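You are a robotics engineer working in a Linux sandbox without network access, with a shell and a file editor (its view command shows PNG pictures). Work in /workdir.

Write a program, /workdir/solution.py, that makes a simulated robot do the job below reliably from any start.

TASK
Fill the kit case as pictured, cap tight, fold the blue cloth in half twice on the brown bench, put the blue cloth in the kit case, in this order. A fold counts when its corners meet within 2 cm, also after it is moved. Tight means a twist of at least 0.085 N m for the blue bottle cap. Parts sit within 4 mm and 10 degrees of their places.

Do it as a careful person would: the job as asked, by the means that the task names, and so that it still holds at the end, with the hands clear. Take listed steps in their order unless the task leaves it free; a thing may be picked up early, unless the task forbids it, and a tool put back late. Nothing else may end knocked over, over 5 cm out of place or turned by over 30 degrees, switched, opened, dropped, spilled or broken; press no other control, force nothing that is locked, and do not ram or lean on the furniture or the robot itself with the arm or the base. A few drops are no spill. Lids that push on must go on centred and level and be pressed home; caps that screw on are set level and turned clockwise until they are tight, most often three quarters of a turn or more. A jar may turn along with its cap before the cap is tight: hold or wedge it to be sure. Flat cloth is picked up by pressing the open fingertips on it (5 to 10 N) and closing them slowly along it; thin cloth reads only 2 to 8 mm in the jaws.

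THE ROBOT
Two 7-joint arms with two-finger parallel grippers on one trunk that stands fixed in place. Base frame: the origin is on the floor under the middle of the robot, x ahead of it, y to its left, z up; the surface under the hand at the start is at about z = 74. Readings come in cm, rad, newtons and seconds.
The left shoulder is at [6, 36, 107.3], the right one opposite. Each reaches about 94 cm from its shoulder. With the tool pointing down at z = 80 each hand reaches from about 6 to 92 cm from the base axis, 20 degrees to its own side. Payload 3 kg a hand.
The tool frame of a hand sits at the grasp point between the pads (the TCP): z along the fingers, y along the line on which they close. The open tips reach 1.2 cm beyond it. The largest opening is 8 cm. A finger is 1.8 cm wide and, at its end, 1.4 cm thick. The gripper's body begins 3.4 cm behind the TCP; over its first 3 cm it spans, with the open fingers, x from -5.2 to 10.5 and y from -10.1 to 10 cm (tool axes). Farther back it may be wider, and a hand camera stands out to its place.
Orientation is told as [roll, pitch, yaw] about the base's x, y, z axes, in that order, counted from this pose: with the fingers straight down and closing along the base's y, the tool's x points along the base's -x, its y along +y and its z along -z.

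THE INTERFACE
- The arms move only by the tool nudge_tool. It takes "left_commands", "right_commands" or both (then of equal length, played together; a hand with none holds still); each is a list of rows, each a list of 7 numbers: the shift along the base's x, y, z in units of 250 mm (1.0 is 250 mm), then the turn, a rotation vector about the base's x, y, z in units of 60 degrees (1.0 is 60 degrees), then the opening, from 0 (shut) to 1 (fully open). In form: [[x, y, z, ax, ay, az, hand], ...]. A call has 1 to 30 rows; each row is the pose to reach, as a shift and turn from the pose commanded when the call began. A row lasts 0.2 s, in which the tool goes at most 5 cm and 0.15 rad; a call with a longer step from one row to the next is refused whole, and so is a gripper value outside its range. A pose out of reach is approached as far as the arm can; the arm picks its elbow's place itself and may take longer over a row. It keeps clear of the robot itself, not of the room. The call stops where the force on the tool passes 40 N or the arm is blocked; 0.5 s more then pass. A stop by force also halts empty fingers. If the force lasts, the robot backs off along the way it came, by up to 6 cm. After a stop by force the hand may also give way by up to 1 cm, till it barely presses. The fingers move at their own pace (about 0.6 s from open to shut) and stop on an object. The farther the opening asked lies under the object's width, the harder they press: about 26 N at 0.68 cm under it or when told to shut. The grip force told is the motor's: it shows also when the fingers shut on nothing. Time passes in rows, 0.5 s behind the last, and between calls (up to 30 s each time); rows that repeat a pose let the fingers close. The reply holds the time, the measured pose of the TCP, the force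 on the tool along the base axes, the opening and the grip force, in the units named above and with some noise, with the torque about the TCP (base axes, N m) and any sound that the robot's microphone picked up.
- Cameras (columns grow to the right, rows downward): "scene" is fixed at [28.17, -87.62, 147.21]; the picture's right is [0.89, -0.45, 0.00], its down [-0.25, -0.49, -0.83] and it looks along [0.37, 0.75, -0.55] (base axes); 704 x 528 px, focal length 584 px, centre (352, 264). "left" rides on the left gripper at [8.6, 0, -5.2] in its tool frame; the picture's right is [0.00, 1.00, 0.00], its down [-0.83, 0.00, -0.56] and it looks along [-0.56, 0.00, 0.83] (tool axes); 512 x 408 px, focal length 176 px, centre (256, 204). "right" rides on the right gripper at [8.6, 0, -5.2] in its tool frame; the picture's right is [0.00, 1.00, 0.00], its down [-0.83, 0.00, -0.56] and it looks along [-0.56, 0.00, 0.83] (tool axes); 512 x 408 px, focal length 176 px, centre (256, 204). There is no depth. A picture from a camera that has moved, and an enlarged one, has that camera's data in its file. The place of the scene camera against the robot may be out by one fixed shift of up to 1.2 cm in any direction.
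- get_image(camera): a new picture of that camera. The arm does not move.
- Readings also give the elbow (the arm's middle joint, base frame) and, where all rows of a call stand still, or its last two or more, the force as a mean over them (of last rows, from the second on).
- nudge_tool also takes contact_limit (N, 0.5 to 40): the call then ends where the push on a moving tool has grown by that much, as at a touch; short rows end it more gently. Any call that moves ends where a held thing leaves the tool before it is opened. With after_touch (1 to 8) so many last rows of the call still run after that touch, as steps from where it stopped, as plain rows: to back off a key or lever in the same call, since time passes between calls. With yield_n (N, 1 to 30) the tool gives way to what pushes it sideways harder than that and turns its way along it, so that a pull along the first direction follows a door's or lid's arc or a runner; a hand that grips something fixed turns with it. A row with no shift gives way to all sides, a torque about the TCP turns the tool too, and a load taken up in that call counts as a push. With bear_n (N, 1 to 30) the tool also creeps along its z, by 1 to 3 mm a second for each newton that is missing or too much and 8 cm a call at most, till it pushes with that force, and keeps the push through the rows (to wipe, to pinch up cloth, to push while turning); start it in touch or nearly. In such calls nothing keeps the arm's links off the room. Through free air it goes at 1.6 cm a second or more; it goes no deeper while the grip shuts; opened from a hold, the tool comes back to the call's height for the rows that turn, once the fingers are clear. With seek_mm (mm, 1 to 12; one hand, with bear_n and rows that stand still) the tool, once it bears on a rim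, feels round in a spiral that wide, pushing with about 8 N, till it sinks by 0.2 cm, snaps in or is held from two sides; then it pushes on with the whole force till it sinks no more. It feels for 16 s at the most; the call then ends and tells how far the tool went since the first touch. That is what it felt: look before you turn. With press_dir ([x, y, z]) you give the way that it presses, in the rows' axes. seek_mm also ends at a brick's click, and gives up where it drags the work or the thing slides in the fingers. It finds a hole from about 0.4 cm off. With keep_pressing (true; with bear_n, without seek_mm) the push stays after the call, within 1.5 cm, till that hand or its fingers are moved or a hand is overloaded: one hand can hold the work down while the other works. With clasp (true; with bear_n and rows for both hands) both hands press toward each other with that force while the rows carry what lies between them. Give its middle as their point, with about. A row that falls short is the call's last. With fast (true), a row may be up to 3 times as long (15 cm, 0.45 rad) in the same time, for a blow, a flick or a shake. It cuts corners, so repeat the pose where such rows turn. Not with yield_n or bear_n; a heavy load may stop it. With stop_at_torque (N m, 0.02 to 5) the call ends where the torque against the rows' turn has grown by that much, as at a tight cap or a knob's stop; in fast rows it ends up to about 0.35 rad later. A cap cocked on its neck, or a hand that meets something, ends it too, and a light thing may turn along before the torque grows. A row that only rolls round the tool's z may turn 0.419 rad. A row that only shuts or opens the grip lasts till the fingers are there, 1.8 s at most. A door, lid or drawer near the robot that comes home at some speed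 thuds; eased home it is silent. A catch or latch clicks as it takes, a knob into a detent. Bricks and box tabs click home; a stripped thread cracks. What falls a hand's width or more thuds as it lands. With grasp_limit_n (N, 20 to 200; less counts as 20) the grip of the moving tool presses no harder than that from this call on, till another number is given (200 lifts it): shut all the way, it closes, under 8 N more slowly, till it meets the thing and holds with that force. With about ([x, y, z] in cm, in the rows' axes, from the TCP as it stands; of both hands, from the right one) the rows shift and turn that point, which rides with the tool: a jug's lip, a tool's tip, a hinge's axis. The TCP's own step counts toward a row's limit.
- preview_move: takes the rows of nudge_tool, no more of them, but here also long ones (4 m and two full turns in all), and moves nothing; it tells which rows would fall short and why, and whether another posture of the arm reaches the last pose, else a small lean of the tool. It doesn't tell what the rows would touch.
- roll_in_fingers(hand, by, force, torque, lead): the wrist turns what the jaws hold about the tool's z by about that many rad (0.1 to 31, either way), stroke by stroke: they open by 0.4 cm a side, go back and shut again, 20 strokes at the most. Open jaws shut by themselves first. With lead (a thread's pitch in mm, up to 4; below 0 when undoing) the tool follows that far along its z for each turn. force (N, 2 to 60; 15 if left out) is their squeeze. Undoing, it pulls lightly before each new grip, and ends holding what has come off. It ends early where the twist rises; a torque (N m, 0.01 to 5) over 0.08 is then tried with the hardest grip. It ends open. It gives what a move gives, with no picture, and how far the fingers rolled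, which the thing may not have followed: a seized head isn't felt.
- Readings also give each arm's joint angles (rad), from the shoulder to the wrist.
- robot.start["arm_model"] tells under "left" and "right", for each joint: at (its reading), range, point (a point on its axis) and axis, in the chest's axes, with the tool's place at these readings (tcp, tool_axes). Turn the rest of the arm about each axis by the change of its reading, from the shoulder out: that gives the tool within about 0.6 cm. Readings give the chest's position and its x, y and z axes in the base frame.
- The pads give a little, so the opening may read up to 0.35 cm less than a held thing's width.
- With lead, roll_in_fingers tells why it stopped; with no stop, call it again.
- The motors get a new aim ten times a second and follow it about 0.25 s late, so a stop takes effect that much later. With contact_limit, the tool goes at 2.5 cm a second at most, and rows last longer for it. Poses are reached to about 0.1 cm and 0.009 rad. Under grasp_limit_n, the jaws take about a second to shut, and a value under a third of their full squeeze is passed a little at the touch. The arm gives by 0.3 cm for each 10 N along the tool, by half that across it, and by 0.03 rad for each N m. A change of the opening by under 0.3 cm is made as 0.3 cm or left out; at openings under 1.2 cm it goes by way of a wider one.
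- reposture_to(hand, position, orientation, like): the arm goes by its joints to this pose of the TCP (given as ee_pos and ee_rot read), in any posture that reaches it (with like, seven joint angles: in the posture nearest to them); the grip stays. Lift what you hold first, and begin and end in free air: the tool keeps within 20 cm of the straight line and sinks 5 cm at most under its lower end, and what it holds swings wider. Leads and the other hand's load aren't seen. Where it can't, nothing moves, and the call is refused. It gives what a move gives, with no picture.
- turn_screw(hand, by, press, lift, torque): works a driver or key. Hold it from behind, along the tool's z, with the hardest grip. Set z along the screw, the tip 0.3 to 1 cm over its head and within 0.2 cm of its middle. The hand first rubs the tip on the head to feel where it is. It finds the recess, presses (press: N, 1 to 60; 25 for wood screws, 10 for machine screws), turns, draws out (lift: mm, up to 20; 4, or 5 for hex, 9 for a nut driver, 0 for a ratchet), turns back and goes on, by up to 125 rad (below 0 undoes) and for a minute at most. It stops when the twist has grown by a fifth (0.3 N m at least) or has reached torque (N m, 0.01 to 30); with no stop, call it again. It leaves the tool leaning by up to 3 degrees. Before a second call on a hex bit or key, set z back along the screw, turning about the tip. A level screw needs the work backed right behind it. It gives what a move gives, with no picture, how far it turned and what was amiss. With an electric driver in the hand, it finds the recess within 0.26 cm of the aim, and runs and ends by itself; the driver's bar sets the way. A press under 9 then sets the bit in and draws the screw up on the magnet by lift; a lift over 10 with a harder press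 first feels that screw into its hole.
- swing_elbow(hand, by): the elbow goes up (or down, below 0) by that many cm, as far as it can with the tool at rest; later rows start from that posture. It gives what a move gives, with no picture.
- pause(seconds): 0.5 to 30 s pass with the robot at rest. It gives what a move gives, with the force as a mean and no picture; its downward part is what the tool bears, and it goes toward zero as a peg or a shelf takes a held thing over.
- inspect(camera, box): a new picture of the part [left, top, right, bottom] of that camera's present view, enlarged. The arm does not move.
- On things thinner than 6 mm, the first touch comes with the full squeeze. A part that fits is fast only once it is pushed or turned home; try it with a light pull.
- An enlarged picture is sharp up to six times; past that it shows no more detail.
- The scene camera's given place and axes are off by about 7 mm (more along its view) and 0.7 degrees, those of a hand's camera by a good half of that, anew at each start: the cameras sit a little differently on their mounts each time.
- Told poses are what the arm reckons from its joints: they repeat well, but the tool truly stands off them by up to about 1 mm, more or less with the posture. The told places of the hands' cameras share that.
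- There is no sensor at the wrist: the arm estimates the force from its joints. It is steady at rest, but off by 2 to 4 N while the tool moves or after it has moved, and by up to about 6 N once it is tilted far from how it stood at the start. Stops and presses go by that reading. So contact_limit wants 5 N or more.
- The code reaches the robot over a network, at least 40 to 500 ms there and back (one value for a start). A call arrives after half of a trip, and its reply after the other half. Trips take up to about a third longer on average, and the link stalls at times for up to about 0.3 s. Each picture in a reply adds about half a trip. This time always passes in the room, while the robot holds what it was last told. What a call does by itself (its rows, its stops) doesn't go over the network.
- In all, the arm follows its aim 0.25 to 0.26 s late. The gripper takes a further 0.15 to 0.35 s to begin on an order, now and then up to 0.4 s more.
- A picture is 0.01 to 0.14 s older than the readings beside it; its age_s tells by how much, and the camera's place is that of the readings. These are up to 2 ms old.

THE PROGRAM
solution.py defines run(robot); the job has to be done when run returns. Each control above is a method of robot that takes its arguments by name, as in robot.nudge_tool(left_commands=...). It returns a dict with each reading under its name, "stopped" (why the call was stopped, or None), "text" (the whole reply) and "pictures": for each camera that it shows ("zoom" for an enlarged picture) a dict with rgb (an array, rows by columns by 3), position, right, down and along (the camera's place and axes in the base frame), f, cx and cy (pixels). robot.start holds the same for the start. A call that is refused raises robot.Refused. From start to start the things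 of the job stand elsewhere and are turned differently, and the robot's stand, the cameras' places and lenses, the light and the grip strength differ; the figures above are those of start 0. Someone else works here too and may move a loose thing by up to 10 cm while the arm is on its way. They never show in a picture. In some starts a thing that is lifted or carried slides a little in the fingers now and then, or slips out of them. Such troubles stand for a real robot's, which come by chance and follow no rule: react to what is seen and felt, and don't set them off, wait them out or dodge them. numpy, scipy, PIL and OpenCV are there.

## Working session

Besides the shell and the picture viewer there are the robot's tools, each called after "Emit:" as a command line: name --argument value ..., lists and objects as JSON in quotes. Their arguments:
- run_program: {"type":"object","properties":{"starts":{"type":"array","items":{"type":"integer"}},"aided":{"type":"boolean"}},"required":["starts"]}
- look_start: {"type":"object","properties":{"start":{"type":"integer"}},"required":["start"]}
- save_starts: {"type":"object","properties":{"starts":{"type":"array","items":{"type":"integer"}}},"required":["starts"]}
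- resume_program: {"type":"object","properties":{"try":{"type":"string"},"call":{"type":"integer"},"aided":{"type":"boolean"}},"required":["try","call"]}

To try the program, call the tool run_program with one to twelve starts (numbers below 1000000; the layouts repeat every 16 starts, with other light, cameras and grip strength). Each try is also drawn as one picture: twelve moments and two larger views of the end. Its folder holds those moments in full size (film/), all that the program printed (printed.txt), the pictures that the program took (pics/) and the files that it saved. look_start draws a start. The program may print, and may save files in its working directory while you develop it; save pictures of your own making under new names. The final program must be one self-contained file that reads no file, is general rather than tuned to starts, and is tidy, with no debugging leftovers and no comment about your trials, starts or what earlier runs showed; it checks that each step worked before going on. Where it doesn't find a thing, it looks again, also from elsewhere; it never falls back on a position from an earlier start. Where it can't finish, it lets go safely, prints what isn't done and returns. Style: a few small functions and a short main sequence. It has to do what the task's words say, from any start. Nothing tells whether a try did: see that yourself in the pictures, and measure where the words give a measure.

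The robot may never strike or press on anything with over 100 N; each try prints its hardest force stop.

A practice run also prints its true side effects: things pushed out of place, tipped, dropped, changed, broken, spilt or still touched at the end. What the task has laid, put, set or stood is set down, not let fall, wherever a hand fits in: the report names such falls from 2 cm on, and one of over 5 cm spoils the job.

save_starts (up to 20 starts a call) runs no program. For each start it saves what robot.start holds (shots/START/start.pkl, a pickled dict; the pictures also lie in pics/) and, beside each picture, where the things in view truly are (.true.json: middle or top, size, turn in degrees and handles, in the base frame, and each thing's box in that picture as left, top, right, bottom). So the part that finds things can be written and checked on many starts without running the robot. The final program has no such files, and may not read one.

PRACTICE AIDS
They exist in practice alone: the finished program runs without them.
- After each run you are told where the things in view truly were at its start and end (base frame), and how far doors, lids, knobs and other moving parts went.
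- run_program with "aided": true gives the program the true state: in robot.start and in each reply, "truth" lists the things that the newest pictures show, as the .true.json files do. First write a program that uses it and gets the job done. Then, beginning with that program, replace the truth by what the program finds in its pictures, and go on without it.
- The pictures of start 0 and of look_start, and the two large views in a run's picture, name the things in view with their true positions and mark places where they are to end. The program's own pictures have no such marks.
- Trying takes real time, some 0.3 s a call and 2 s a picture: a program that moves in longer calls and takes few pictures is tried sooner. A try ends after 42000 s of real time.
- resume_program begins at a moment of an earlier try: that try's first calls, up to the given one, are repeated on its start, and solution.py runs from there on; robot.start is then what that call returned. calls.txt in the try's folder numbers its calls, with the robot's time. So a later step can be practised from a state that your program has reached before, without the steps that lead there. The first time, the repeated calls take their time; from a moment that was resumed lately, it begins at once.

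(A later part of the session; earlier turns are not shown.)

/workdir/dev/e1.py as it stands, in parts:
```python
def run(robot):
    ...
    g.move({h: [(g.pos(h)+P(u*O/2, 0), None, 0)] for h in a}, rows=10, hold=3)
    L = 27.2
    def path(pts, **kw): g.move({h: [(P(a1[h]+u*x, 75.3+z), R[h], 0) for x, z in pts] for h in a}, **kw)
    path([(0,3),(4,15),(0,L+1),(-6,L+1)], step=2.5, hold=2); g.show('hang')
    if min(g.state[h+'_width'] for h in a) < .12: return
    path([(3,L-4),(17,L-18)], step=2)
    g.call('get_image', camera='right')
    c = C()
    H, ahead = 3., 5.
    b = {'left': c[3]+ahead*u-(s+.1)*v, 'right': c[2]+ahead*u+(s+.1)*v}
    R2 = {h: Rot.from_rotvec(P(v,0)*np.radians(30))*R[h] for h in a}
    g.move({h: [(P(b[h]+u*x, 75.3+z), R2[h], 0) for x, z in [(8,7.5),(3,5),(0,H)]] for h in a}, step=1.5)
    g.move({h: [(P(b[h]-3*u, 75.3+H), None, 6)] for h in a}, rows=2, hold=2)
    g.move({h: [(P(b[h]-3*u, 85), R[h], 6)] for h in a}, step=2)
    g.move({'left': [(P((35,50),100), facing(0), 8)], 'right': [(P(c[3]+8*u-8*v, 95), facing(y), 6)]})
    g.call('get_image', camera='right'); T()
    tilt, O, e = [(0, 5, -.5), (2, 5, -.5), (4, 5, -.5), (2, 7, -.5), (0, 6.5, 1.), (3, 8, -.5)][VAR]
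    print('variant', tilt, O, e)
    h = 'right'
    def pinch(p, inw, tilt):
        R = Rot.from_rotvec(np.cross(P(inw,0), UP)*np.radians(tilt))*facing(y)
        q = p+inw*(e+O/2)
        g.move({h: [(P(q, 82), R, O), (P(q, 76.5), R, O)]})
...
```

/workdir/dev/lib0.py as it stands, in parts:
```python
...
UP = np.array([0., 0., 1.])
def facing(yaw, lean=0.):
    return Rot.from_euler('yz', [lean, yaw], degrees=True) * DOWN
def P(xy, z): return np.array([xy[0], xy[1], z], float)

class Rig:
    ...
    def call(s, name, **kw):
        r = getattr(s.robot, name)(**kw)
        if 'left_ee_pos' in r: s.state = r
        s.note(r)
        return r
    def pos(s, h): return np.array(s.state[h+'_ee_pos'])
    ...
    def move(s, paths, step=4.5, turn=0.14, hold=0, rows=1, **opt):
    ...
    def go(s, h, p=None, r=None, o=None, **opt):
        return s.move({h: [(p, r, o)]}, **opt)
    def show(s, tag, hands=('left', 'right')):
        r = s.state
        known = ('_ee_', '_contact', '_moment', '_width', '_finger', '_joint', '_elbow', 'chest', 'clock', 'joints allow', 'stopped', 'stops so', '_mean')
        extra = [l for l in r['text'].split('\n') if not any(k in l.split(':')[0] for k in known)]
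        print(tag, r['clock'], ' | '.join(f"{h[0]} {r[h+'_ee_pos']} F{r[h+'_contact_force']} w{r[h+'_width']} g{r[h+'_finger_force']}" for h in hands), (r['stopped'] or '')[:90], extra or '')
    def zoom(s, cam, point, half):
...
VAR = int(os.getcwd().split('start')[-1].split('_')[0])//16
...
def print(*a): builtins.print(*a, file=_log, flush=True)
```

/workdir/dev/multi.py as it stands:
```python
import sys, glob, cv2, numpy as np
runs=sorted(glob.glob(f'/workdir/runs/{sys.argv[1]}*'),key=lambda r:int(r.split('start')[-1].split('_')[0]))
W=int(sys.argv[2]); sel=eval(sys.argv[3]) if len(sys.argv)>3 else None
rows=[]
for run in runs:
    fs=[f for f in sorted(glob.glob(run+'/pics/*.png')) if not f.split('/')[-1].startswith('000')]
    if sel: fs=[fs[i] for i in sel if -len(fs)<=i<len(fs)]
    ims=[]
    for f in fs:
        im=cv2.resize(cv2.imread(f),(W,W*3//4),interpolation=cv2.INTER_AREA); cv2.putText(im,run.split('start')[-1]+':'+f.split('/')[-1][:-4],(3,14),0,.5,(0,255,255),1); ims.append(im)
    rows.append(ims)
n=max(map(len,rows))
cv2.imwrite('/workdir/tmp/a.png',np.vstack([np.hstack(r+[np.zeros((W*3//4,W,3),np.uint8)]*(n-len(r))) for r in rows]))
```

```bash
cd /workdir && python3 dev/multi.py 009 220 [1,2,3,4,5,6,7]; grep -v -e ^hang -e ^down -e ^open -h runs/009*/log.txt | sed 's/stopped in row.*changed by.*//'
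```

```text
[[33.8, 21.2, 74.1], [34.4, -8.1, 74.1], [35.4, -8.9, 74.1], [35.2, 21.4, 74.1]] 75.8 0.52
variant 0 5 -0.5
touch 33.4 r [41.39, 19.18, 75.46] F[-0.3, -0.1, 0.0] w5.04 g0.1 
shut 36.9 r [41.48, 16.6, 75.55] F[-0.1, 2.1, 5.1] w0.82 g14.1  
[[34.3, 21.3, 101.7], [38.8, 18.3, 75.0], [38.6, 18.0, 74.3], [36.1, 21.5, 100.9]] 103.3 0.09
[[35.2, -1.2, 83.9], [38.2, 17.8, 74.4], [38.4, 19.9, 74.1], [37.3, -1.0, 83.1]] 84.6 0.32
[[37.7, 17.1, 74.3], [38.1, 18.0, 74.5], [38.3, 20.3, 74.1], [38.8, 16.7, 75.3]] 77.9 0.23
touch 57.9 r [44.8, 16.41, 75.64] F[-0.2, 0.1, 1.8] w4.99 g0.1 
shut 61.4 r [44.97, 13.78, 75.63] F[0.6, 2.8, 3.1] w0.89 g26.0  
[[40.0, -34.5, 95.0], [41.0, -26.6, 90.1], [40.8, -27.0, 90.3], [39.3, -31.2, 92.2]] 95.0 0.1
[[38.2, -16.7, 75.2], [38.3, -17.1, 75.0], [40.1, -13.6, 74.5], [39.3, -18.1, 74.8]] 78.5 0.24
[[34.4, 20.9, 74.1], [36.0, -8.7, 74.2], [35.5, -8.9, 74.1], [35.2, 21.3, 74.1]] 75.9 0.53
variant 2 5 -0.5
touch 31.8 r [41.71, 18.91, 75.28] F[-1.2, -0.5, 0.2] w4.92 g0.0 
shut 35.2 r [41.88, 16.45, 75.27] F[0.7, 1.8, 2.7] w0.59 g3.0  
[[36.0, 22.7, 102.1], [36.4, 18.4, 75.2], [36.6, 21.2, 75.0], [36.8, 22.3, 100.9]] 104.4 0.1
[[35.5, -2.8, 84.3], [35.1, 14.4, 74.1], [35.5, 17.3, 74.1], [37.6, -1.2, 81.8]] 85.3 0.38
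[[34.1, 13.2, 74.1], [35.1, 14.4, 74.1], [35.5, 17.3, 74.1], [34.9, 12.0, 74.2]] 76.6 0.3
touch 54.1 r [42.98, 14.95, 75.37] F[-0.7, 0.2, 1.8] w4.97 g0.1 
shut 57.5 r [43.02, 12.48, 75.43] F[-1.4, 2.4, 4.2] w0.65 g3.5  
[[38.7, -27.3, 91.5], [40.6, -23.4, 76.0], [42.0, -25.7, 93.5], [40.3, -26.4, 88.8]] 93.9 0.14
[[37.6, -17.3, 74.6], [41.8, -27.4, 74.5], [39.7, -13.1, 74.5], [38.9, -18.0, 74.5]] 78.9 0.27
[[34.0, 20.9, 74.1], [35.3, -8.7, 74.1], [35.4, -8.9, 74.1], [35.3, 21.4, 74.1]] 75.9 0.53
variant 4 5 -0.5
touch 33.7 r [41.56, 18.86, 75.49] F[0.7, 1.2, 1.4] w5.05 g0.0 
shut 37.2 r [41.64, 16.5, 75.44] F[-1.4, 3.3, 0.0] w0.19 g32.5  
[[34.8, 22.3, 102.6], [36.1, 18.4, 74.9], [39.0, 10.8, 74.1], [51.4, 21.6, 85.0]] 103.2 0.16
[[35.5, -1.0, 83.6], [35.1, 16.7, 75.0], [39.0, 10.8, 74.1], [50.3, 9.9, 74.1]] 84.2 0.34
[[28.8, 3.4, 74.0], [35.2, 16.9, 74.4], [39.0, 10.8, 74.1], [49.0, 6.7, 74.8]] 77.4 0.34
touch 58.8 r [43.84, 13.47, 75.64] F[0.3, 2.0, 0.9] w5.02 g0.0 
shut 62.4 r [44.06, 10.93, 75.57] F[-1.2, 0.4, -1.3] w0.15 g38.9  
[[36.8, -13.7, 74.5], [55.6, -28.7, 74.8], [42.5, -25.7, 85.3], [45.0, -31.4, 77.5]] 93.0 0.25
[[36.9, -13.7, 74.5], [55.5, -28.5, 75.3], [40.0, -22.8, 75.0], [45.5, -30.6, 75.5]] 80.7 0.24
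[[34.3, 20.8, 74.1], [35.9, -8.9, 74.2], [35.5, -8.9, 74.1], [35.4, 21.3, 74.1]] 76.0 0.52
variant 2 7 -0.5
touch 34.8 r [41.78, 17.89, 75.38] F[3.3, 0.3, -0.3] w7.07 g0.0 
shut 38.4 r [41.91, 14.34, 75.4] F[-1.2, 2.2, 3.6] w0.78 g19.1  
[[34.7, 18.2, 100.9], [38.1, 15.7, 74.1], [38.8, 10.3, 74.1], [48.2, 21.8, 83.8]] 102.1 0.15
[[35.8, -3.7, 81.5], [37.4, 13.0, 74.1], [38.8, 10.2, 74.1], [53.3, 7.0, 74.1]] 82.9 0.35
[[30.7, 4.2, 74.1], [37.5, 13.1, 74.0], [38.8, 10.3, 74.1], [51.6, 2.1, 74.1]] 77.8 0.36
touch 60.5 r [44.42, 9.82, 75.56] F[0.4, -1.0, 0.6] w6.98 g0.0 
shut 64.0 r [44.53, 6.19, 75.57] F[1.0, 0.9, 2.9] w0.46 g5.3  
[[35.6, -17.0, 75.1], [41.2, -28.3, 87.6], [40.8, -29.6, 90.8], [51.0, -33.9, 84.1]] 93.6 0.18
[[35.6, -17.1, 75.0], [40.2, -14.3, 74.5], [41.5, -17.4, 76.5], [49.7, -24.0, 74.8]] 79.1 0.24
[[36.0, 21.5, 74.3], [36.3, -8.0, 74.2], [36.3, -8.6, 74.1], [36.1, 21.5, 74.1]] 75.8 0.52
variant 0 6.5 1.0
touch 30.8 r [43.14, 17.12, 75.44] F[0.0, -1.7, 1.6] w6.52 g0.0 
shut 34.2 r [43.35, 13.85, 75.42] F[-0.5, 1.4, 5.1] w0.25 g32.1  
[[37.0, 19.8, 96.8], [37.4, 15.8, 76.3], [38.0, 16.1, 74.6], [36.8, 18.8, 95.2]] 101.5 0.1
[[38.2, -2.7, 78.0], [36.6, 11.0, 74.9], [38.1, 14.3, 74.1], [37.7, -4.2, 76.3]] 82.6 0.36
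[[36.1, 6.9, 74.2], [36.5, 11.0, 74.7], [38.2, 14.3, 74.1], [38.7, 3.8, 74.3]] 78.7 0.27
touch 53.3 r [44.87, 9.54, 75.5] F[-0.1, -1.2, 3.2] w6.52 g0.2 
shut 56.6 r [44.97, 6.31, 75.49] F[0.1, 1.3, 4.6] w0.65 g5.9  
[[38.0, -29.6, 86.9], [38.9, -28.1, 90.9], [41.5, -25.9, 88.9], [40.1, -30.7, 85.2]] 92.4 0.1
[[37.5, -17.6, 74.9], [38.1, -14.3, 75.0], [41.1, -11.8, 74.5], [39.7, -20.6, 74.7]] 78.7 0.23
[[33.8, 21.0, 74.1], [35.1, -8.6, 74.1], [35.7, -8.9, 74.1], [35.4, 21.4, 74.1]] 75.9 0.52
variant 3 8 -0.5
touch 33.8 r [41.49, 17.51, 75.55] F[-0.9, -1.5, 2.2] w8.0 g0.0 
shut 37.4 r [41.73, 13.54, 75.57] F[-0.9, 0.7, 4.6] w0.27 g33.5  
[[36.0, 19.7, 100.2], [34.2, 15.3, 74.1], [35.2, 12.6, 74.1], [36.5, 18.5, 98.1]] 102.0 0.14
[[36.9, -3.2, 81.2], [33.6, 14.4, 74.1], [35.3, 12.8, 74.1], [38.1, -4.1, 78.7]] 82.9 0.36
[[32.5, 10.7, 74.1], [33.7, 14.5, 74.1], [35.4, 12.8, 74.1], [33.5, 9.9, 74.1]] 78.1 0.27
touch 58.3 r [41.54, 9.68, 75.65] F[0.1, -1.9, 0.0] w7.96 g0.1 
shut 61.9 r [41.67, 5.69, 75.72] F[-0.2, 1.3, 3.7] w0.38 g34.0  
[[39.2, -26.9, 89.4], [41.1, -25.0, 90.1], [42.0, -27.0, 88.2], [39.7, -27.6, 90.2]] 93.6 0.12
[[38.9, -12.9, 74.8], [40.8, -9.9, 77.2], [44.1, -11.6, 74.5], [39.5, -13.4, 75.3]] 80.3 0.23
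```

View /workdir/tmp/a.png

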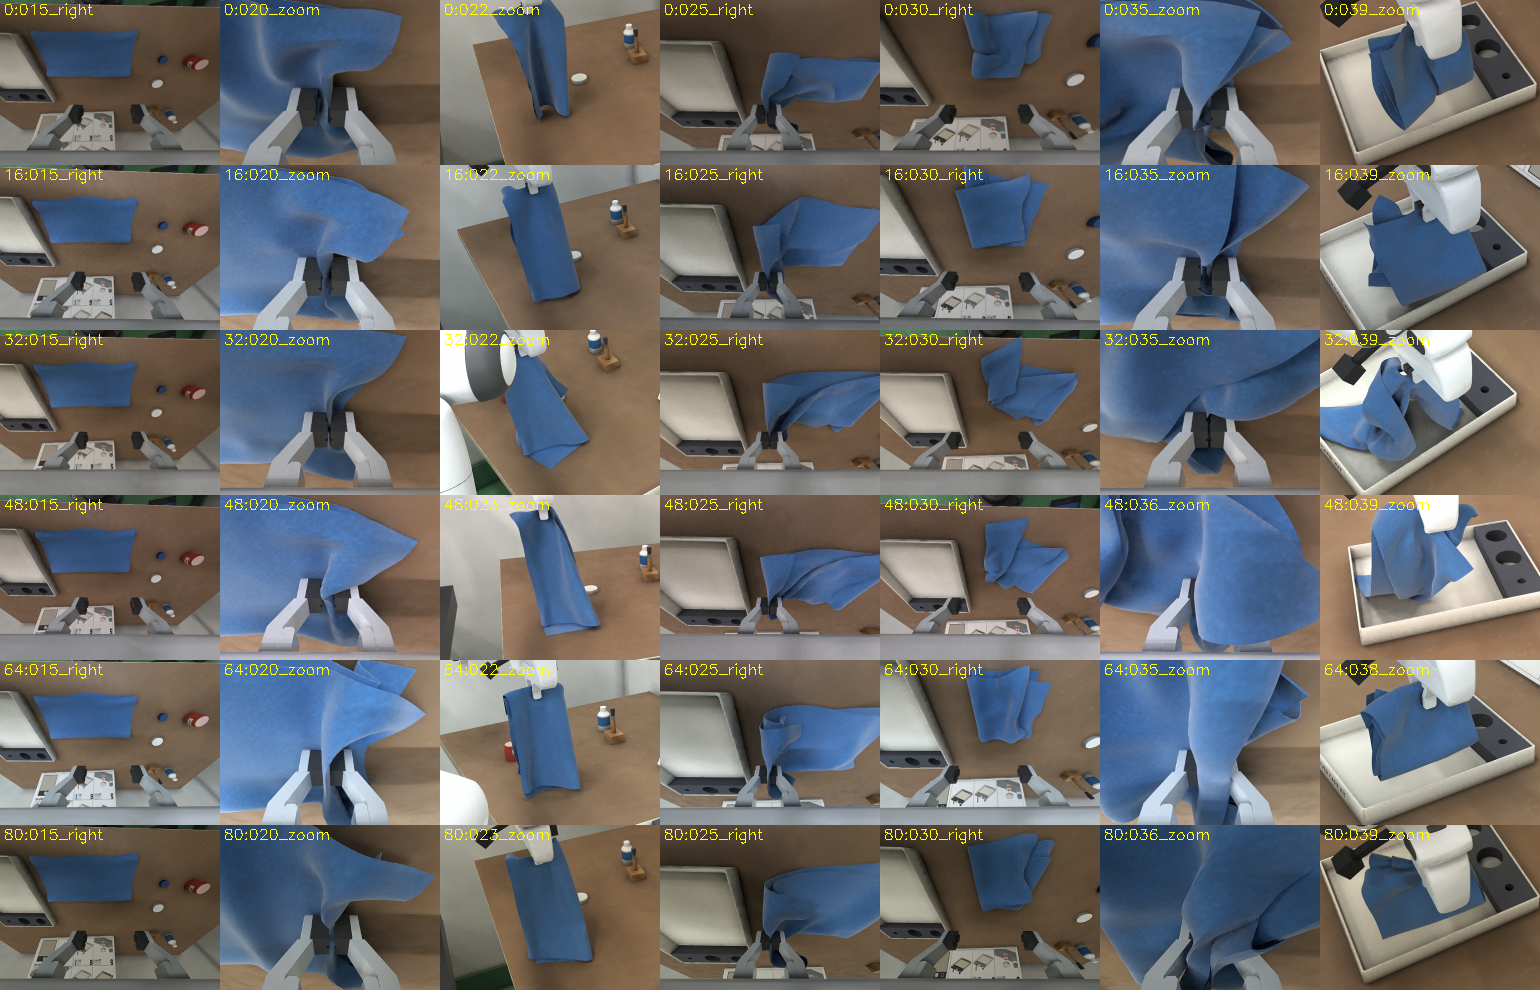

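```bash
cd /workdir/dev && python3 - <<'E'
s=open('e1.py').read()
head=s[:s.index("    g.move({'left': [(P((35,50),100)")].replace("H, ahead = 3., 5.","H, ahead = 3., 5.7")
open('e_head.py','w').write(head)
E
cat > e2.py <<'E'
    g.move({'left': [(P((35,50),100), facing(0), 8)], 'right': [(P(c[3]+8*u-15*v, 95), facing(y), 6)]})
    g.call('get_image', camera='right'); T()
    O, F, d, O3 = [(5, 5, 7, 4.5), (7, 5, 7, 6), (5, 9, 7, 4.5), (7, 9, 7, 6), (5, 7, 5, 4.5), (7, 7, 5, 6)][VAR]
    print('variant', O, F, d, O3)
    h = 'right'; R = facing(y)
    q = C().mean(0)+d*u
    g.move({h: [(P(q, 82), R, O), (P(q, 76.3), R, O)]})
    g.go(h, P(q, 75), step=.15, contact_limit=5)
    g.go(h, rows=2, bear_n=F)
    g.go(h, o=0, rows=14, hold=2, bear_n=F); g.show('shut', [h]); Z(h); T()
    L = 15.2-O/2
    g.move({h: [(P(q-v*x, 75.3+z), R, 0) for x, z in [(0,3),(0,L+2),(-16,L+2)]]}, step=2, hold=2); g.show('hang', [h])
    g.zoom('scene', g.pos(h)-8*UP, 15); T()
    g.move({h: [(P(q-v*x, 75.3+z), R, 0) for x, z in [(-14,L),(-6,L-4),(6,2),(8,1)]]}, step=1.5)
    g.call('get_image', camera=h); T()
    g.move({h: [(P(q-10*v, 76.3), None, 6), (P(q-10*v, 82), None, 6), (P(q+5*u, 88), None, 8)]}, rows=2)
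    g.call('get_image', camera=h); T()
    k = C('corners'); k = k[np.argsort(k@v)[:2]]; print('crease', k.tolist())
    O = O3
    q = k.mean(0)+v*(O/2-1)
    g.move({h: [(P(q, 82), R, O), (P(q, 76.5), R, O)]})
    g.go(h, P(q, 75), step=.15, contact_limit=5)
    z = g.pos(h)[2]-.08; Z(h)
    g.move({h: [(P(q, z), R, O)]+[(P(q+v*O/2*k/10, z), R, O*(1-k/10)) for k in range(1, 11)]}, hold=3); g.show('shut', [h])
    Z(h); q = q+v*O/2
    goal = np.array(g.truth['kit case']['centre'][:2])-(3, 0)
    g.move({h: [(P(q-v, 80), None, 0), (P((goal[0]-1, goal[1]+6), 80), facing(0), 0), (P(goal-(0,5), 77.5), None, 0)]}, step=1.5); g.show('in', [h])
    g.move({h: [(P(goal-(0,5), 77.5), None, 5), (P(goal-(0,5), 85), None, 5), (P(goal+(5,0), 90), None, 8)]}, rows=3)
    g.call('get_image', camera=h); T()
E
cat lib0.py e_head.py e2.py > ../solution.py
```

```text
(no output)
```

Emit:
run_program --starts '[0,16,32,48,64,80]' --aided true

```text
start 0: the program ran to its end; ended at 69 s after 30 calls; force stops 0; side effects: none; picture: runs/010_start0/film.png
truly, at the start (base frame, cm): silver dip bottle middle [71.6, 45.4, 77.6], turned 162.0 degrees; red polish pot middle [42.6, 40.7, 76.1], turned 57.0 degrees; round brush middle [70.7, 36.8, 79.2], turned 89.0 degrees; blue bottle cap middle [42.3, 31.1, 74.8], turned 29.0 degrees; white pot lid middle [52.6, 33.1, 74.5], turned 79.0 degrees; blue cloth middle [51.8, 6.5, 74.0], its own corners [[35.5, 21.6, 74.1], [36.8, -8.7, 74.1], [67.1, -8.0, 74.1], [65.9, 22.2, 74.1]], 100% lying open; brown bench top [64.0, 8.0, 74.0], turned -90.0 degrees; kit case top [46.0, -22.0, 74.4], turned -90.0 degrees; brush block middle [70.7, 36.8, 75.2], turned -91.0 degrees; kit case middle [49.0, -22.0, 75.5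], turned -90.0 degrees
truly, at the end (base frame, cm): silver dip bottle middle [71.6, 45.4, 77.6], turned 162.0 degrees; red polish pot middle [42.6, 40.7, 76.1], turned 57.0 degrees; round brush middle [70.7, 36.8, 79.2], turned 89.0 degrees; blue bottle cap middle [42.3, 31.1, 74.8], turned 29.0 degrees; white pot lid middle [52.6, 33.1, 74.5], turned 79.0 degrees; blue cloth middle [46.2, -10.8, 75.7], its own corners [[43.0, -24.4, 75.1], [36.7, -9.8, 75.3], [47.0, 6.5, 74.1], [41.0, -1.7, 74.2]], 41% lying open; brown bench top [64.0, 8.0, 74.0], turned -90.0 degrees; kit case top [46.0, -22.0, 74.4], turned -90.0 degrees; kit case middle [49.0, -22.0, 75.5], turned -90.0 degrees; care kit leaflet middle [84.4, -3.9, 87.3], turned -85.0 degrees

start 16: the program ran to its end; ended at 73 s after 30 calls; force stops 0; side effects: none; picture: runs/010_start16/film.png
truly, at the start (base frame, cm): silver dip bottle middle [71.6, 45.4, 77.6], turned 162.0 degrees; red polish pot middle [42.6, 40.7, 76.1], turned 57.0 degrees; round brush middle [70.7, 36.8, 79.2], turned 89.0 degrees; blue bottle cap middle [42.3, 31.1, 74.8], turned 29.0 degrees; white pot lid middle [52.6, 33.1, 74.5], turned 79.0 degrees; blue cloth middle [51.8, 6.5, 74.0], its own corners [[35.5, 21.6, 74.1], [36.8, -8.7, 74.1], [67.1, -8.0, 74.1], [65.9, 22.2, 74.1]], 100% lying open; brown bench top [64.0, 8.0, 74.0], turned -90.0 degrees; kit case top [46.0, -22.0, 74.4], turned -90.0 degrees; care kit leaflet middle [84.4, -3.9, 87.3], turned -85.0 degrees; kit case middle [49.0, -22.0, 75.5], turned -90.0 degrees; brush block middle [70.7, 36.8, 75.2], turned -91.0 degrees
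truly, at the end (base frame, cm): silver dip bottle middle [71.6, 45.4, 77.6], turned 162.0 degrees; red polish pot middle [42.6, 40.7, 76.1], turned 57.0 degrees; round brush middle [70.7, 36.8, 79.2], turned 89.0 degrees; blue bottle cap middle [42.3, 31.1, 74.8], turned 29.0 degrees; white pot lid middle [52.6, 33.1, 74.5], turned 79.0 degrees; blue cloth middle [46.1, -22.8, 75.2], its own corners [[37.2, -19.4, 74.5], [40.9, -13.2, 74.9], [39.0, -17.2, 74.5], [37.9, -17.1, 74.5]], 26% lying open; brown bench top [64.0, 8.0, 74.0], turned -90.0 degrees; kit case top [46.0, -22.2, 74.4], turned -90.0 degrees; kit case middle [49.0, -22.2, 75.5], turned -90.0 degrees; care kit leaflet middle [84.4, -3.9, 87.3], turned -85.0 degrees

start 32: the program ran to its end; ended at 69 s after 30 calls; force stops 0; side effects: none; picture: runs/010_start32/film.png
truly, at the start (base frame, cm): silver dip bottle middle [71.6, 45.4, 77.6], turned 162.0 degrees; red polish pot middle [42.6, 40.7, 76.1], turned 57.0 degrees; round brush middle [70.7, 36.8, 79.2], turned 89.0 degrees; blue bottle cap middle [42.3, 31.1, 74.8], turned 29.0 degrees; white pot lid middle [52.6, 33.1, 74.5], turned 79.0 degrees; blue cloth middle [51.8, 6.5, 74.0], its own corners [[35.5, 21.6, 74.1], [36.8, -8.7, 74.1], [67.1, -8.0, 74.1], [65.9, 22.2, 74.1]], 100% lying open; brown bench top [64.0, 8.0, 74.0], turned -90.0 degrees; kit case top [46.0, -22.0, 74.4], turned -90.0 degrees; brush block middle [70.7, 36.8, 75.2], turned -91.0 degrees; kit case middle [49.0, -22.0, 75.5], turned -90.0 degrees
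truly, at the end (base frame, cm): silver dip bottle middle [71.6, 45.4, 77.6], turned 162.0 degrees; red polish pot middle [42.6, 40.7, 76.1], turned 57.0 degrees; round brush middle [70.7, 36.8, 79.2], turned 89.0 degrees; blue bottle cap middle [42.3, 31.1, 74.8], turned 29.0 degrees; white pot lid middle [52.6, 33.1, 74.5], turned 79.0 degrees; blue cloth middle [46.4, -11.3, 75.6], its own corners [[45.1, -21.4, 75.1], [37.1, -10.8, 77.4], [46.4, 5.1, 74.1], [41.8, -0.9, 74.2]], 38% lying open; brown bench top [64.0, 8.0, 74.0], turned -90.0 degrees; kit case top [46.0, -22.0, 74.4], turned -90.0 degrees; kit case middle [49.0, -22.0, 75.5], turned -90.0 degrees; care kit leaflet middle [84.4, -3.9, 87.3], turned -85.0 degrees

start 48: the program ran to its end; ended at 76 s after 30 calls; force stops 0; side effects: none; picture: runs/010_start48/film.png
truly, at the start (base frame, cm): silver dip bottle middle [71.6, 45.4, 77.6], turned 162.0 degrees; red polish pot middle [42.6, 40.7, 76.1], turned 57.0 degrees; round brush middle [70.7, 36.8, 79.2], turned 89.0 degrees; blue bottle cap middle [42.3, 31.1, 74.8], turned 29.0 degrees; white pot lid middle [52.6, 33.1, 74.5], turned 79.0 degrees; blue cloth middle [51.8, 6.5, 74.0], its own corners [[35.5, 21.6, 74.1], [36.8, -8.7, 74.1], [67.1, -8.0, 74.1], [65.9, 22.2, 74.1]], 100% lying open; brown bench top [64.0, 8.0, 74.0], turned -90.0 degrees; kit case top [46.0, -22.0, 74.4], turned -90.0 degrees; care kit leaflet middle [84.4, -3.9, 87.3], turned -85.0 degrees; brush block middle [70.7, 36.8, 75.2], turned -91.0 degrees; kit case middle [49.0, -22.0, 75.5], turned -90.0 degrees
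truly, at the end (base frame, cm): silver dip bottle middle [71.6, 45.4, 77.6], turned 162.0 degrees; red polish pot middle [42.6, 40.7, 76.1], turned 57.0 degrees; round brush middle [70.7, 36.8, 79.2], turned 89.0 degrees; blue bottle cap middle [42.3, 31.1, 74.8], turned 29.0 degrees; white pot lid middle [52.6, 33.1, 74.5], turned 79.0 degrees; blue cloth middle [46.1, -24.4, 75.1], its own corners [[37.8, -19.0, 74.7], [38.5, -19.7, 74.5], [38.1, -17.3, 74.5], [38.0, -19.0, 74.6]], 25% lying open; brown bench top [64.0, 8.0, 74.0], turned -90.0 degrees; kit case top [46.0, -22.0, 74.4], turned -90.0 degrees; kit case middle [49.0, -22.0, 75.5], turned -90.0 degrees; care kit leaflet middle [84.4, -3.9, 87.3], turned -85.0 degrees

start 64: the program ran to its end; ended at 63 s after 30 calls; force stops 0; side effects: none; picture: runs/010_start64/film.png
truly, at the start (base frame, cm): silver dip bottle middle [71.6, 45.4, 77.6], turned 162.0 degrees; red polish pot middle [42.6, 40.7, 76.1], turned 57.0 degrees; round brush middle [70.7, 36.8, 79.2], turned 89.0 degrees; blue bottle cap middle [42.3, 31.1, 74.8], turned 29.0 degrees; white pot lid middle [52.6, 33.1, 74.5], turned 79.0 degrees; blue cloth middle [51.8, 6.5, 74.0], its own corners [[35.5, 21.6, 74.1], [36.8, -8.7, 74.1], [67.1, -8.0, 74.1], [65.9, 22.2, 74.1]], 100% lying open; brown bench top [64.0, 8.0, 74.0], turned -90.0 degrees; kit case top [46.0, -22.0, 74.4], turned -90.0 degrees; kit case middle [49.0, -22.0, 75.5], turned -90.0 degrees; care kit leaflet middle [84.4, -3.9, 87.3], turned -85.0 degrees; brush block middle [70.7, 36.8, 75.2], turned -91.0 degrees
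truly, at the end (base frame, cm): silver dip bottle middle [71.6, 45.4, 77.6], turned 162.0 degrees; red polish pot middle [42.6, 40.7, 76.1], turned 57.0 degrees; round brush middle [70.7, 36.8, 79.2], turned 89.0 degrees; blue bottle cap middle [42.3, 31.1, 74.8], turned 29.0 degrees; white pot lid middle [52.6, 33.1, 74.5], turned 79.0 degrees; blue cloth middle [45.3, -22.8, 75.1], its own corners [[37.0, -17.1, 74.5], [39.4, -15.1, 74.6], [37.6, -15.5, 74.5], [38.4, -16.5, 74.7]], 25% lying open; brown bench top [64.0, 8.0, 74.0], turned -90.0 degrees; kit case top [46.0, -22.0, 74.4], turned -90.0 degrees; kit case middle [49.0, -22.0, 75.5], turned -90.0 degrees; care kit leaflet middle [84.4, -3.9, 87.3], turned -85.0 degrees

start 80: the program ran to its end; ended at 74 s after 30 calls; force stops 0; side effects: none; picture: runs/010_start80/film.png
truly, at the start (base frame, cm): silver dip bottle middle [71.6, 45.4, 77.6], turned 162.0 degrees; red polish pot middle [42.6, 40.7, 76.1], turned 57.0 degrees; round brush middle [70.7, 36.8, 79.2], turned 89.0 degrees; blue bottle cap middle [42.3, 31.1, 74.8], turned 29.0 degrees; white pot lid middle [52.6, 33.1, 74.5], turned 79.0 degrees; blue cloth middle [51.8, 6.5, 74.0], its own corners [[35.5, 21.6, 74.1], [36.8, -8.7, 74.1], [67.1, -8.0, 74.1], [65.9, 22.2, 74.1]], 100% lying open; brown bench top [64.0, 8.0, 74.0], turned -90.0 degrees; kit case top [46.0, -22.0, 74.4], turned -90.0 degrees; brush block middle [70.7, 36.8, 75.2], turned -91.0 degrees; care kit leaflet middle [84.4, -3.9, 87.3], turned -85.0 degrees; kit case middle [49.0, -22.0, 75.5], turned -90.0 degrees
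truly, at the end (base frame, cm): silver dip bottle middle [71.6, 45.4, 77.6], turned 162.0 degrees; red polish pot middle [42.6, 40.7, 76.1], turned 57.0 degrees; round brush middle [70.7, 36.8, 79.2], turned 89.0 degrees; blue bottle cap middle [42.3, 31.1, 74.8], turned 29.0 degrees; white pot lid middle [52.6, 33.1, 74.5], turned 79.0 degrees; blue cloth middle [45.4, -23.1, 75.0], its own corners [[37.2, -17.5, 74.8], [37.9, -17.6, 74.5], [38.5, -14.4, 74.5], [40.2, -15.6, 74.8]], 27% lying open; brown bench top [64.0, 8.0, 74.0], turned -90.0 degrees; kit case top [46.0, -22.0, 74.4], turned -90.0 degrees; kit case middle [49.0, -22.0, 75.5], turned -90.0 degrees; care kit leaflet middle [84.4, -3.9, 87.3], turned -85.0 degrees
```

```bash
cd /workdir && python3 dev/multi.py 010 220 [2,3,4,5,6,7,8]; grep -v -e ^hang -e ^down -e ^in -h runs/010*/log.txt | sed 's/stopped in row.*changed by.*//' | tr -d ' '
```

```text
[[34.5,21.2,74.1],[35.0,-8.1,74.1],[35.4,-8.9,74.1],[35.2,21.4,74.1]]75.90.53
variant5574.5
shut38.1r[42.01,6.52,75.45]F[-1.4,0.8,5.0]w0.19g22.1
[[34.8,19.4,74.1],[35.4,-6.4,74.1],[35.5,-8.2,74.1],[35.4,20.9,74.1]]76.90.48
[[34.6,22.9,74.7],[35.2,22.1,75.2],[47.2,8.1,74.1],[42.2,24.3,74.1]]90.00.23
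[[32.7,10.6,74.1],[32.8,9.7,74.1],[47.9,7.7,74.1],[45.8,20.6,74.2]]78.90.32
[[32.8,10.0,74.1],[32.8,9.1,74.1],[48.0,7.7,74.1],[46.1,19.8,74.1]]78.20.34
crease[[36.3,-4.4],[32.8,10.0]]
shut58.9r[34.35,6.23,75.46]F[1.6,-0.3,4.5]w0.22g8.2
[[43.0,-24.4,75.1],[36.7,-9.8,75.3],[47.0,6.5,74.1],[41.0,-1.7,74.2]]79.20.41
[[35.6,21.0,74.2],[36.6,-8.4,74.2],[35.6,-8.9,74.1],[35.4,21.4,74.1]]75.60.53
variant7576
shut39.8r[42.87,6.39,75.31]F[-0.6,-0.1,4.8]w0.24g24.8
[[35.6,17.7,74.4],[37.0,-5.3,74.2],[35.8,-6.6,74.1],[35.4,19.4,74.1]]77.00.44
[[35.2,22.5,75.5],[36.5,20.6,75.5],[36.4,20.5,74.1],[35.6,20.3,74.1]]90.20.09
[[35.7,10.1,74.5],[35.8,8.3,74.1],[36.9,11.6,74.1],[35.9,11.9,74.1]]77.90.25
[[35.5,10.0,74.4],[35.8,8.3,74.1],[36.9,11.5,74.1],[36.0,11.9,74.1]]76.90.28
crease[[50.7,-3.0],[35.1,-3.0]]
shut58.7r[42.72,1.98,75.43]F[0.9,-2.9,3.0]w0.73g4.0
[[37.2,-19.4,74.5],[40.9,-13.2,74.9],[39.0,-17.2,74.5],[37.9,-17.1,74.5]]77.90.26
[[34.6,20.9,74.1],[35.7,-8.6,74.2],[35.4,-8.8,74.1],[35.3,21.4,74.1]]75.80.53
variant5974.5
shut37.6r[42.33,6.44,75.37]F[-1.7,0.2,8.7]w0.19g38.4
[[34.6,19.1,74.1],[36.2,-6.6,74.2],[35.5,-8.0,74.1],[35.5,20.9,74.1]]76.90.48
[[34.0,22.7,74.8],[35.6,20.4,75.1],[46.0,5.9,74.1],[35.4,23.3,74.1]]89.70.26
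[[34.2,10.9,74.7],[34.2,9.5,74.3],[47.8,4.8,74.1],[43.8,21.2,74.8]]78.50.29
[[34.3,10.8,74.6],[34.1,9.4,74.2],[47.8,4.8,74.1],[44.0,21.1,74.7]]78.40.29
crease[[36.5,-4.0],[34.1,9.4]]
shut58.6r[35.14,6.15,75.43]F[-0.1,-0.5,4.8]w0.15g38.8
[[45.1,-21.4,75.1],[37.1,-10.8,77.4],[46.4,5.1,74.1],[41.8,-0.9,74.2]]78.80.38
[[35.1,20.9,74.2],[36.4,-8.7,74.2],[35.5,-8.9,74.1],[35.4,21.3,74.1]]75.80.53
variant7976
shut45.0r[42.73,6.44,75.5]F[1.5,-0.4,9.1]w0.67g9.4
[[34.9,18.1,74.3],[36.6,-5.5,74.2],[35.4,-6.7,74.1],[35.1,18.6,74.1]]77.60.45
[[34.2,23.1,75.6],[35.4,19.9,75.8],[33.7,21.1,74.1],[33.7,22.1,75.8]]90.10.1
[[34.6,9.5,75.3],[35.3,8.2,74.3],[35.1,8.6,74.1],[34.7,9.4,75.2]]78.00.23
[[34.6,9.2,75.4],[35.3,8.0,74.3],[35.1,8.6,74.1],[34.7,9.2,75.3]]77.40.26
crease[[35.7,-4.2],[49.6,-2.9]]
shut66.4r[42.43,1.43,75.48]F[0.0,-3.5,2.9]w0.42g22.1
[[37.8,-19.0,74.7],[38.5,-19.7,74.5],[38.1,-17.3,74.5],[38.0,-19.0,74.6]]77.90.25
[[36.5,21.4,74.2],[37.0,-8.0,74.2],[36.3,-8.6,74.1],[36.1,21.5,74.1]]75.50.53
variant5754.5
shut35.7r[41.56,6.68,75.38]F[0.1,0.2,7.4]w0.22g28.7
[[35.4,19.0,74.4],[36.1,-5.3,74.2],[35.4,-6.5,74.1],[35.3,19.8,74.1]]77.30.48
[[32.4,22.7,77.3],[34.6,21.5,76.7],[32.4,20.8,76.5],[33.0,21.3,76.5]]91.20.13
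[[32.8,9.3,74.2],[34.5,8.7,74.0],[32.4,9.6,74.1],[33.3,10.1,74.2]]78.20.25
[[32.7,8.7,74.3],[34.4,8.1,74.0],[32.3,8.9,74.1],[33.2,9.5,74.2]]78.20.26
crease[[37.1,-5.0],[50.3,1.2]]
shut54.5r[43.54,1.49,75.52]F[0.2,-2.3,5.1]w0.32g7.5
[[37.0,-17.1,74.5],[39.4,-15.1,74.6],[37.6,-15.5,74.5],[38.4,-16.5,74.7]]78.60.25
[[35.3,20.8,75.5],[35.8,-8.1,74.2],[35.1,-8.3,74.1],[35.8,21.9,74.1]]75.80.52
variant7756
shut43.5r[40.56,6.76,75.4]F[-1.5,-0.1,6.8]w0.38g4.5
[[34.7,17.2,75.7],[35.4,-4.6,74.2],[34.6,-6.2,74.1],[35.3,18.9,74.1]]77.80.43
[[32.8,25.0,77.0],[34.3,21.2,76.7],[33.3,21.0,74.5],[36.2,22.1,75.1]]90.80.12
[[34.2,9.7,74.6],[32.9,6.8,74.8],[33.8,7.5,74.1],[36.7,11.1,74.7]]78.80.22
[[34.2,9.0,75.0],[33.1,6.5,74.6],[34.1,7.0,74.1],[36.9,10.5,74.9]]77.90.25
crease[[37.0,-5.8],[49.1,-2.8]]
shut64.5r[42.86,0.65,75.48]F[0.5,-2.2,5.1]w0.51g5.8
[[37.2,-17.5,74.8],[37.9,-17.6,74.5],[38.5,-14.4,74.5],[40.2,-15.6,74.8]]77.30.27
```

View /workdir/tmp/a.png

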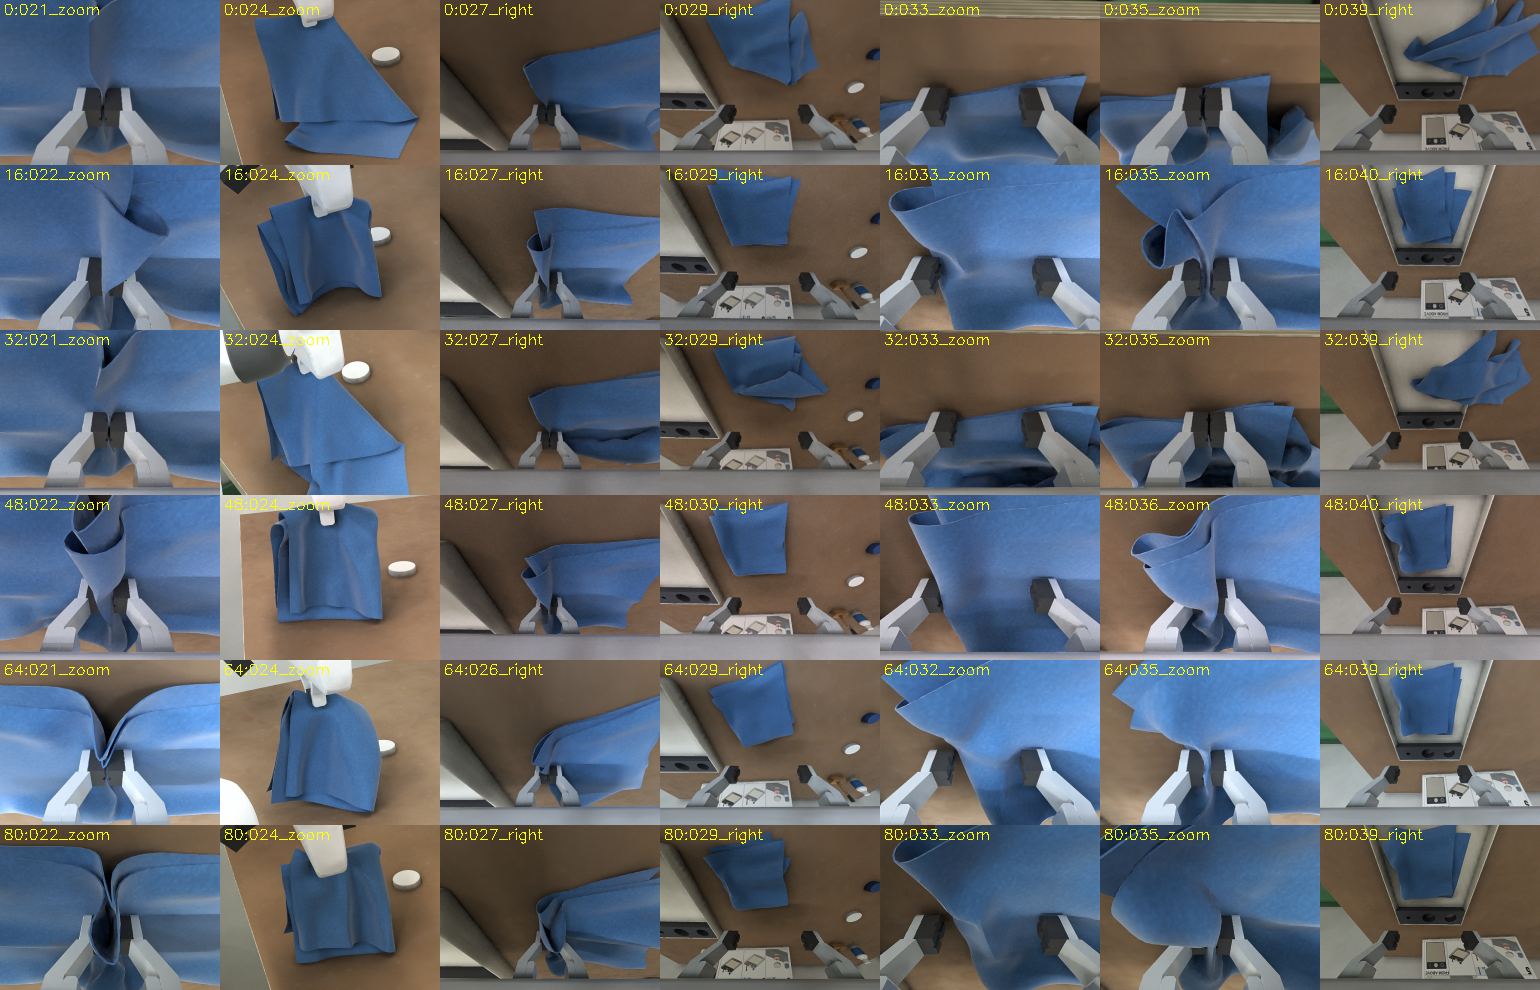

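```bash
cd /workdir/dev && cat > e3.py <<'E'
X, Y = np.array([1., 0]), np.array([0, 1.])
def run(robot):
    g = Rig(robot)
    C = lambda k='own_corners': np.array(g.truth['blue cloth'][k])[:, :2]
    Z = lambda h: g.call('inspect', camera=h, box=[96,60,416,315])
    def T(tag):
        t = g.truth['blue cloth']; c = np.array(t['own_corners'])
        print(tag, ' '.join('%.1f,%.1f,%.1f' % tuple(p-(0,0,74)) for p in c), 'top', t['top_z'], t['lies_open'], 'spread %.1f' % max(np.linalg.norm(p-q) for p in c for q in c))
    w, O2, th, strokes = VARS[VAR]
    print('variant', VARS[VAR])
    case = np.array(g.truth['kit case']['centre'][:2]); E = case[0]-19
    e, O = -0.4, 4.5
    nl, nr, fr, fl = C()
    v = (nl-nr)/np.linalg.norm(nl-nr); u = np.array([v[1], -v[0]])
    y = np.degrees(np.arctan2(u[1], u[0]))
    R = facing(y-90); s = 2.5
    a = {'left': nl+(e+O/2)*u-s*v, 'right': nr+(e+O/2)*u+s*v}
    g.move({h: [(P(a[h], 95), R, O), (P(a[h], 76.), R, O)] for h in a})
    g.move({h: [(P(a[h], 75.27), R, O)] for h in a}, step=.15, hold=1)
    a1 = {h: a[h]+u*O/2+(-.1 if h=='left' else .1)*v for h in a}
    g.move({h: [(g.pos(h)+P(u*O/2, 0), None, 0)] for h in a}, rows=10, hold=3)
    L = 27.2; half = np.linalg.norm(a1['left']-a1['right'])/2; m0 = (a1['left']+a1['right'])/2
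    def pair(pts, o=0, **kw):
        g.move({h: [(P(m+sg*half*np.array([-np.sin(np.radians(yy)), np.cos(np.radians(yy))]), 75.3+z), Rot.from_euler('yz', [t, yy], degrees=True)*facing(-90), o) for m, z, yy, t in pts] for h, sg in (('left', 1), ('right', -1))}, **kw)
    m1 = np.array([E-w+15.15, case[1]+15])
    pair([(m0,3,y,0), (m0+4*u,15,y,0), (m0+2*u,L+1.5,y,0)]+[(m0+2*u+(m1-m0-2*u)*k/12, L+1.5, y+(90-y)*k/12, 0) for k in range(1,13)], step=2.5, hold=3)
    if min(g.state[h+'_width'] for h in a) < .12: return
    pair([(m1+2*Y,L,90,0), (m1+11*Y,L-4,90,0), (m1+25*Y,L-18,90,0)], step=2)
    g.call('get_image', camera='left'); c = C()
    H, ahead = 3., 5.5
    d = c[2]-c[3]; yy = 90+np.degrees(np.arctan2(d[1], d[0])); m2 = (c[2]+c[3])/2+ahead*Y
    pair([(m2+x*Y, z, yy, 30) for x, z in [(8,7.5),(3,5),(0,H)]], step=1.5)
    pair([(m2-3*Y, H, yy, 30)], o=6, rows=2, hold=2)
    pair([(m2-3*Y, 10, yy, 0)], o=6, step=2)
    g.move({'left': [(P((30,45),100), facing(0), 8), (None,)*3], 'right': [(P(m2+3*Y+5*X, 95), facing(0), 6), (P((E+3, m2[1]+3), 90), facing(90), 6)]})
    h = 'right'
    g.call('get_image', camera=h); T('fold1')
    def pose(piv, t, o, inw=X):
        t = np.radians(t); i3 = P(inw, 0)
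        zt = i3*np.sin(t)-UP*np.cos(t); out = -i3*np.cos(t)-UP*np.sin(t)
        return (piv-1.25*zt+out*o/2+UP*1.4*max(0, -np.sin(t)), Rot.from_rotvec(np.cross(i3, UP)*t)*facing(90), o)
    def pinch(edge, layers):
        O = O2
        piv = P(edge+X*(O-1), 74.)
        g.move({h: [pose(piv+5*UP, th, O), pose(piv+1.2*UP, th, O)]})
        p0 = pose(piv, th, O)
        g.move({h: [pose(piv-.3*UP, th, O)]}, step=.15, contact_limit=5)
        dz = g.pos(h)[2]-p0[0][2]; piv = piv+UP*(dz-.1); print('touch %.2f' % dz); Z(h)
        if strokes:
            tt = lambda o: np.degrees((layers-1)*.07/(o+1.4))
            for k in range(strokes-1):
                g.move({h: [pose(piv, tt(o)*k/(strokes-1), o) for o in np.linspace(O, 1.5, 8)]+[pose(piv, -12, 1.5)]+[pose(piv, -12, o) for o in np.linspace(1.5, O, 4)]+[pose(piv, -12, O)]*2+[pose(piv, tt(O), O)]}, turn=.07)
            g.move({h: [pose(piv, tt(max(o, 2)), o) for o in np.linspace(O, 0, 12)]}, hold=3)
        else:
            m = piv[0]-E
            g.move({h: [pose(piv, th, o) for o in np.linspace(O, m+.5, 6)]+[pose(piv, th, m+.5)]*2+[pose(piv, 1, m+.5)]+[pose(piv, 1, o) for o in np.linspace(m+.5, 0, 8)]}, hold=3, turn=.07)
        g.show('shut', [h]); Z(h)
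        return piv[:2]
    def nearend():
        k = C('corners'); k = k[np.argsort(k[:, 0])[:2]]
        return k.mean(0)
    q = pinch(nearend(), 2)
    L = 31.3-(O2-1)
    g.move({h: [(P(q+X*x, 75.3+z), facing(90), 0) for x, z in [(0,3),(2,15),(E-6-q[0],L+1)]]}, step=2.5, hold=2)
    g.zoom('scene', P(q, 88), 25); T('hang')
    if g.state[h+'_width'] < .12: return
    g.move({h: [(P((E+x, q[1]), 75.3+z), facing(90), 0) for x, z in [(5-w,L-4),(19-w,L-18)]]}, step=2)
    g.call('get_image', camera=h); T('half')
    c = C(); low = (c[1]+c[2])/2; held = (c[0]+c[3])/2
    b = np.array([low[0]+O2+.5, g.pos(h)[1]+low[1]-held[1]])
    R2 = Rot.from_euler('y', 30, degrees=True)*facing(90)
    g.move({h: [(P(b+X*x, 75.3+z), R2, 0) for x, z in [(8,7.5),(3,5.5),(0,H+1)]]}, step=1.5)
    g.move({h: [(P(b-3*X, 75.3+H+1), None, 6)]}, rows=2, hold=2)
    g.move({h: [(P(b-3*X, 82), facing(90), 6), (P(b, 88), facing(90), 8)]}, step=2)
    g.call('get_image', camera=h); T('fold2')
    q = pinch(nearend(), 4)
    L -= 15
    goal = case-(3, 0)
    g.move({h: [(P(q+X*x, 75.3+z), facing(90), 0) for x, z in [(0,3),(4,L+6)]]+[(P(goal-(0,13), 75.3+L+6), facing(0), 0)]}, step=2, hold=2)
    g.zoom('scene', g.pos(h)-8*UP, 15); T('hang')
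    g.move({h: [(P(goal+(0,x), 75.7+z), None, 0) for x, z in [(-13,L+1.5),(-8,L),(-2,L-4),(2.5,H)]]}, step=1.5)
    g.move({h: [(P(goal+(0,5.5), 75.7+H), None, 6)]}, rows=2, hold=2)
    g.move({h: [(P(goal+(0,5.5), 85), None, 6), (P(goal+(5,0), 90), None, 8)]})
    g.call('get_image', camera=h); T('end')
VARS = [(1.5, 5.5, 14, 0), (2.5, 5.5, 14, 0), (2., 6.5, 14, 0), (-3, 5.5, 0, 2), (-3, 5.5, 0, 3), (-3, 6.5, 0, 2)]
E
cat lib0.py e3.py > ../solution.py; python3 -c "import mujoco" 2>&1 | tail -1
```

```text
(no output)
```

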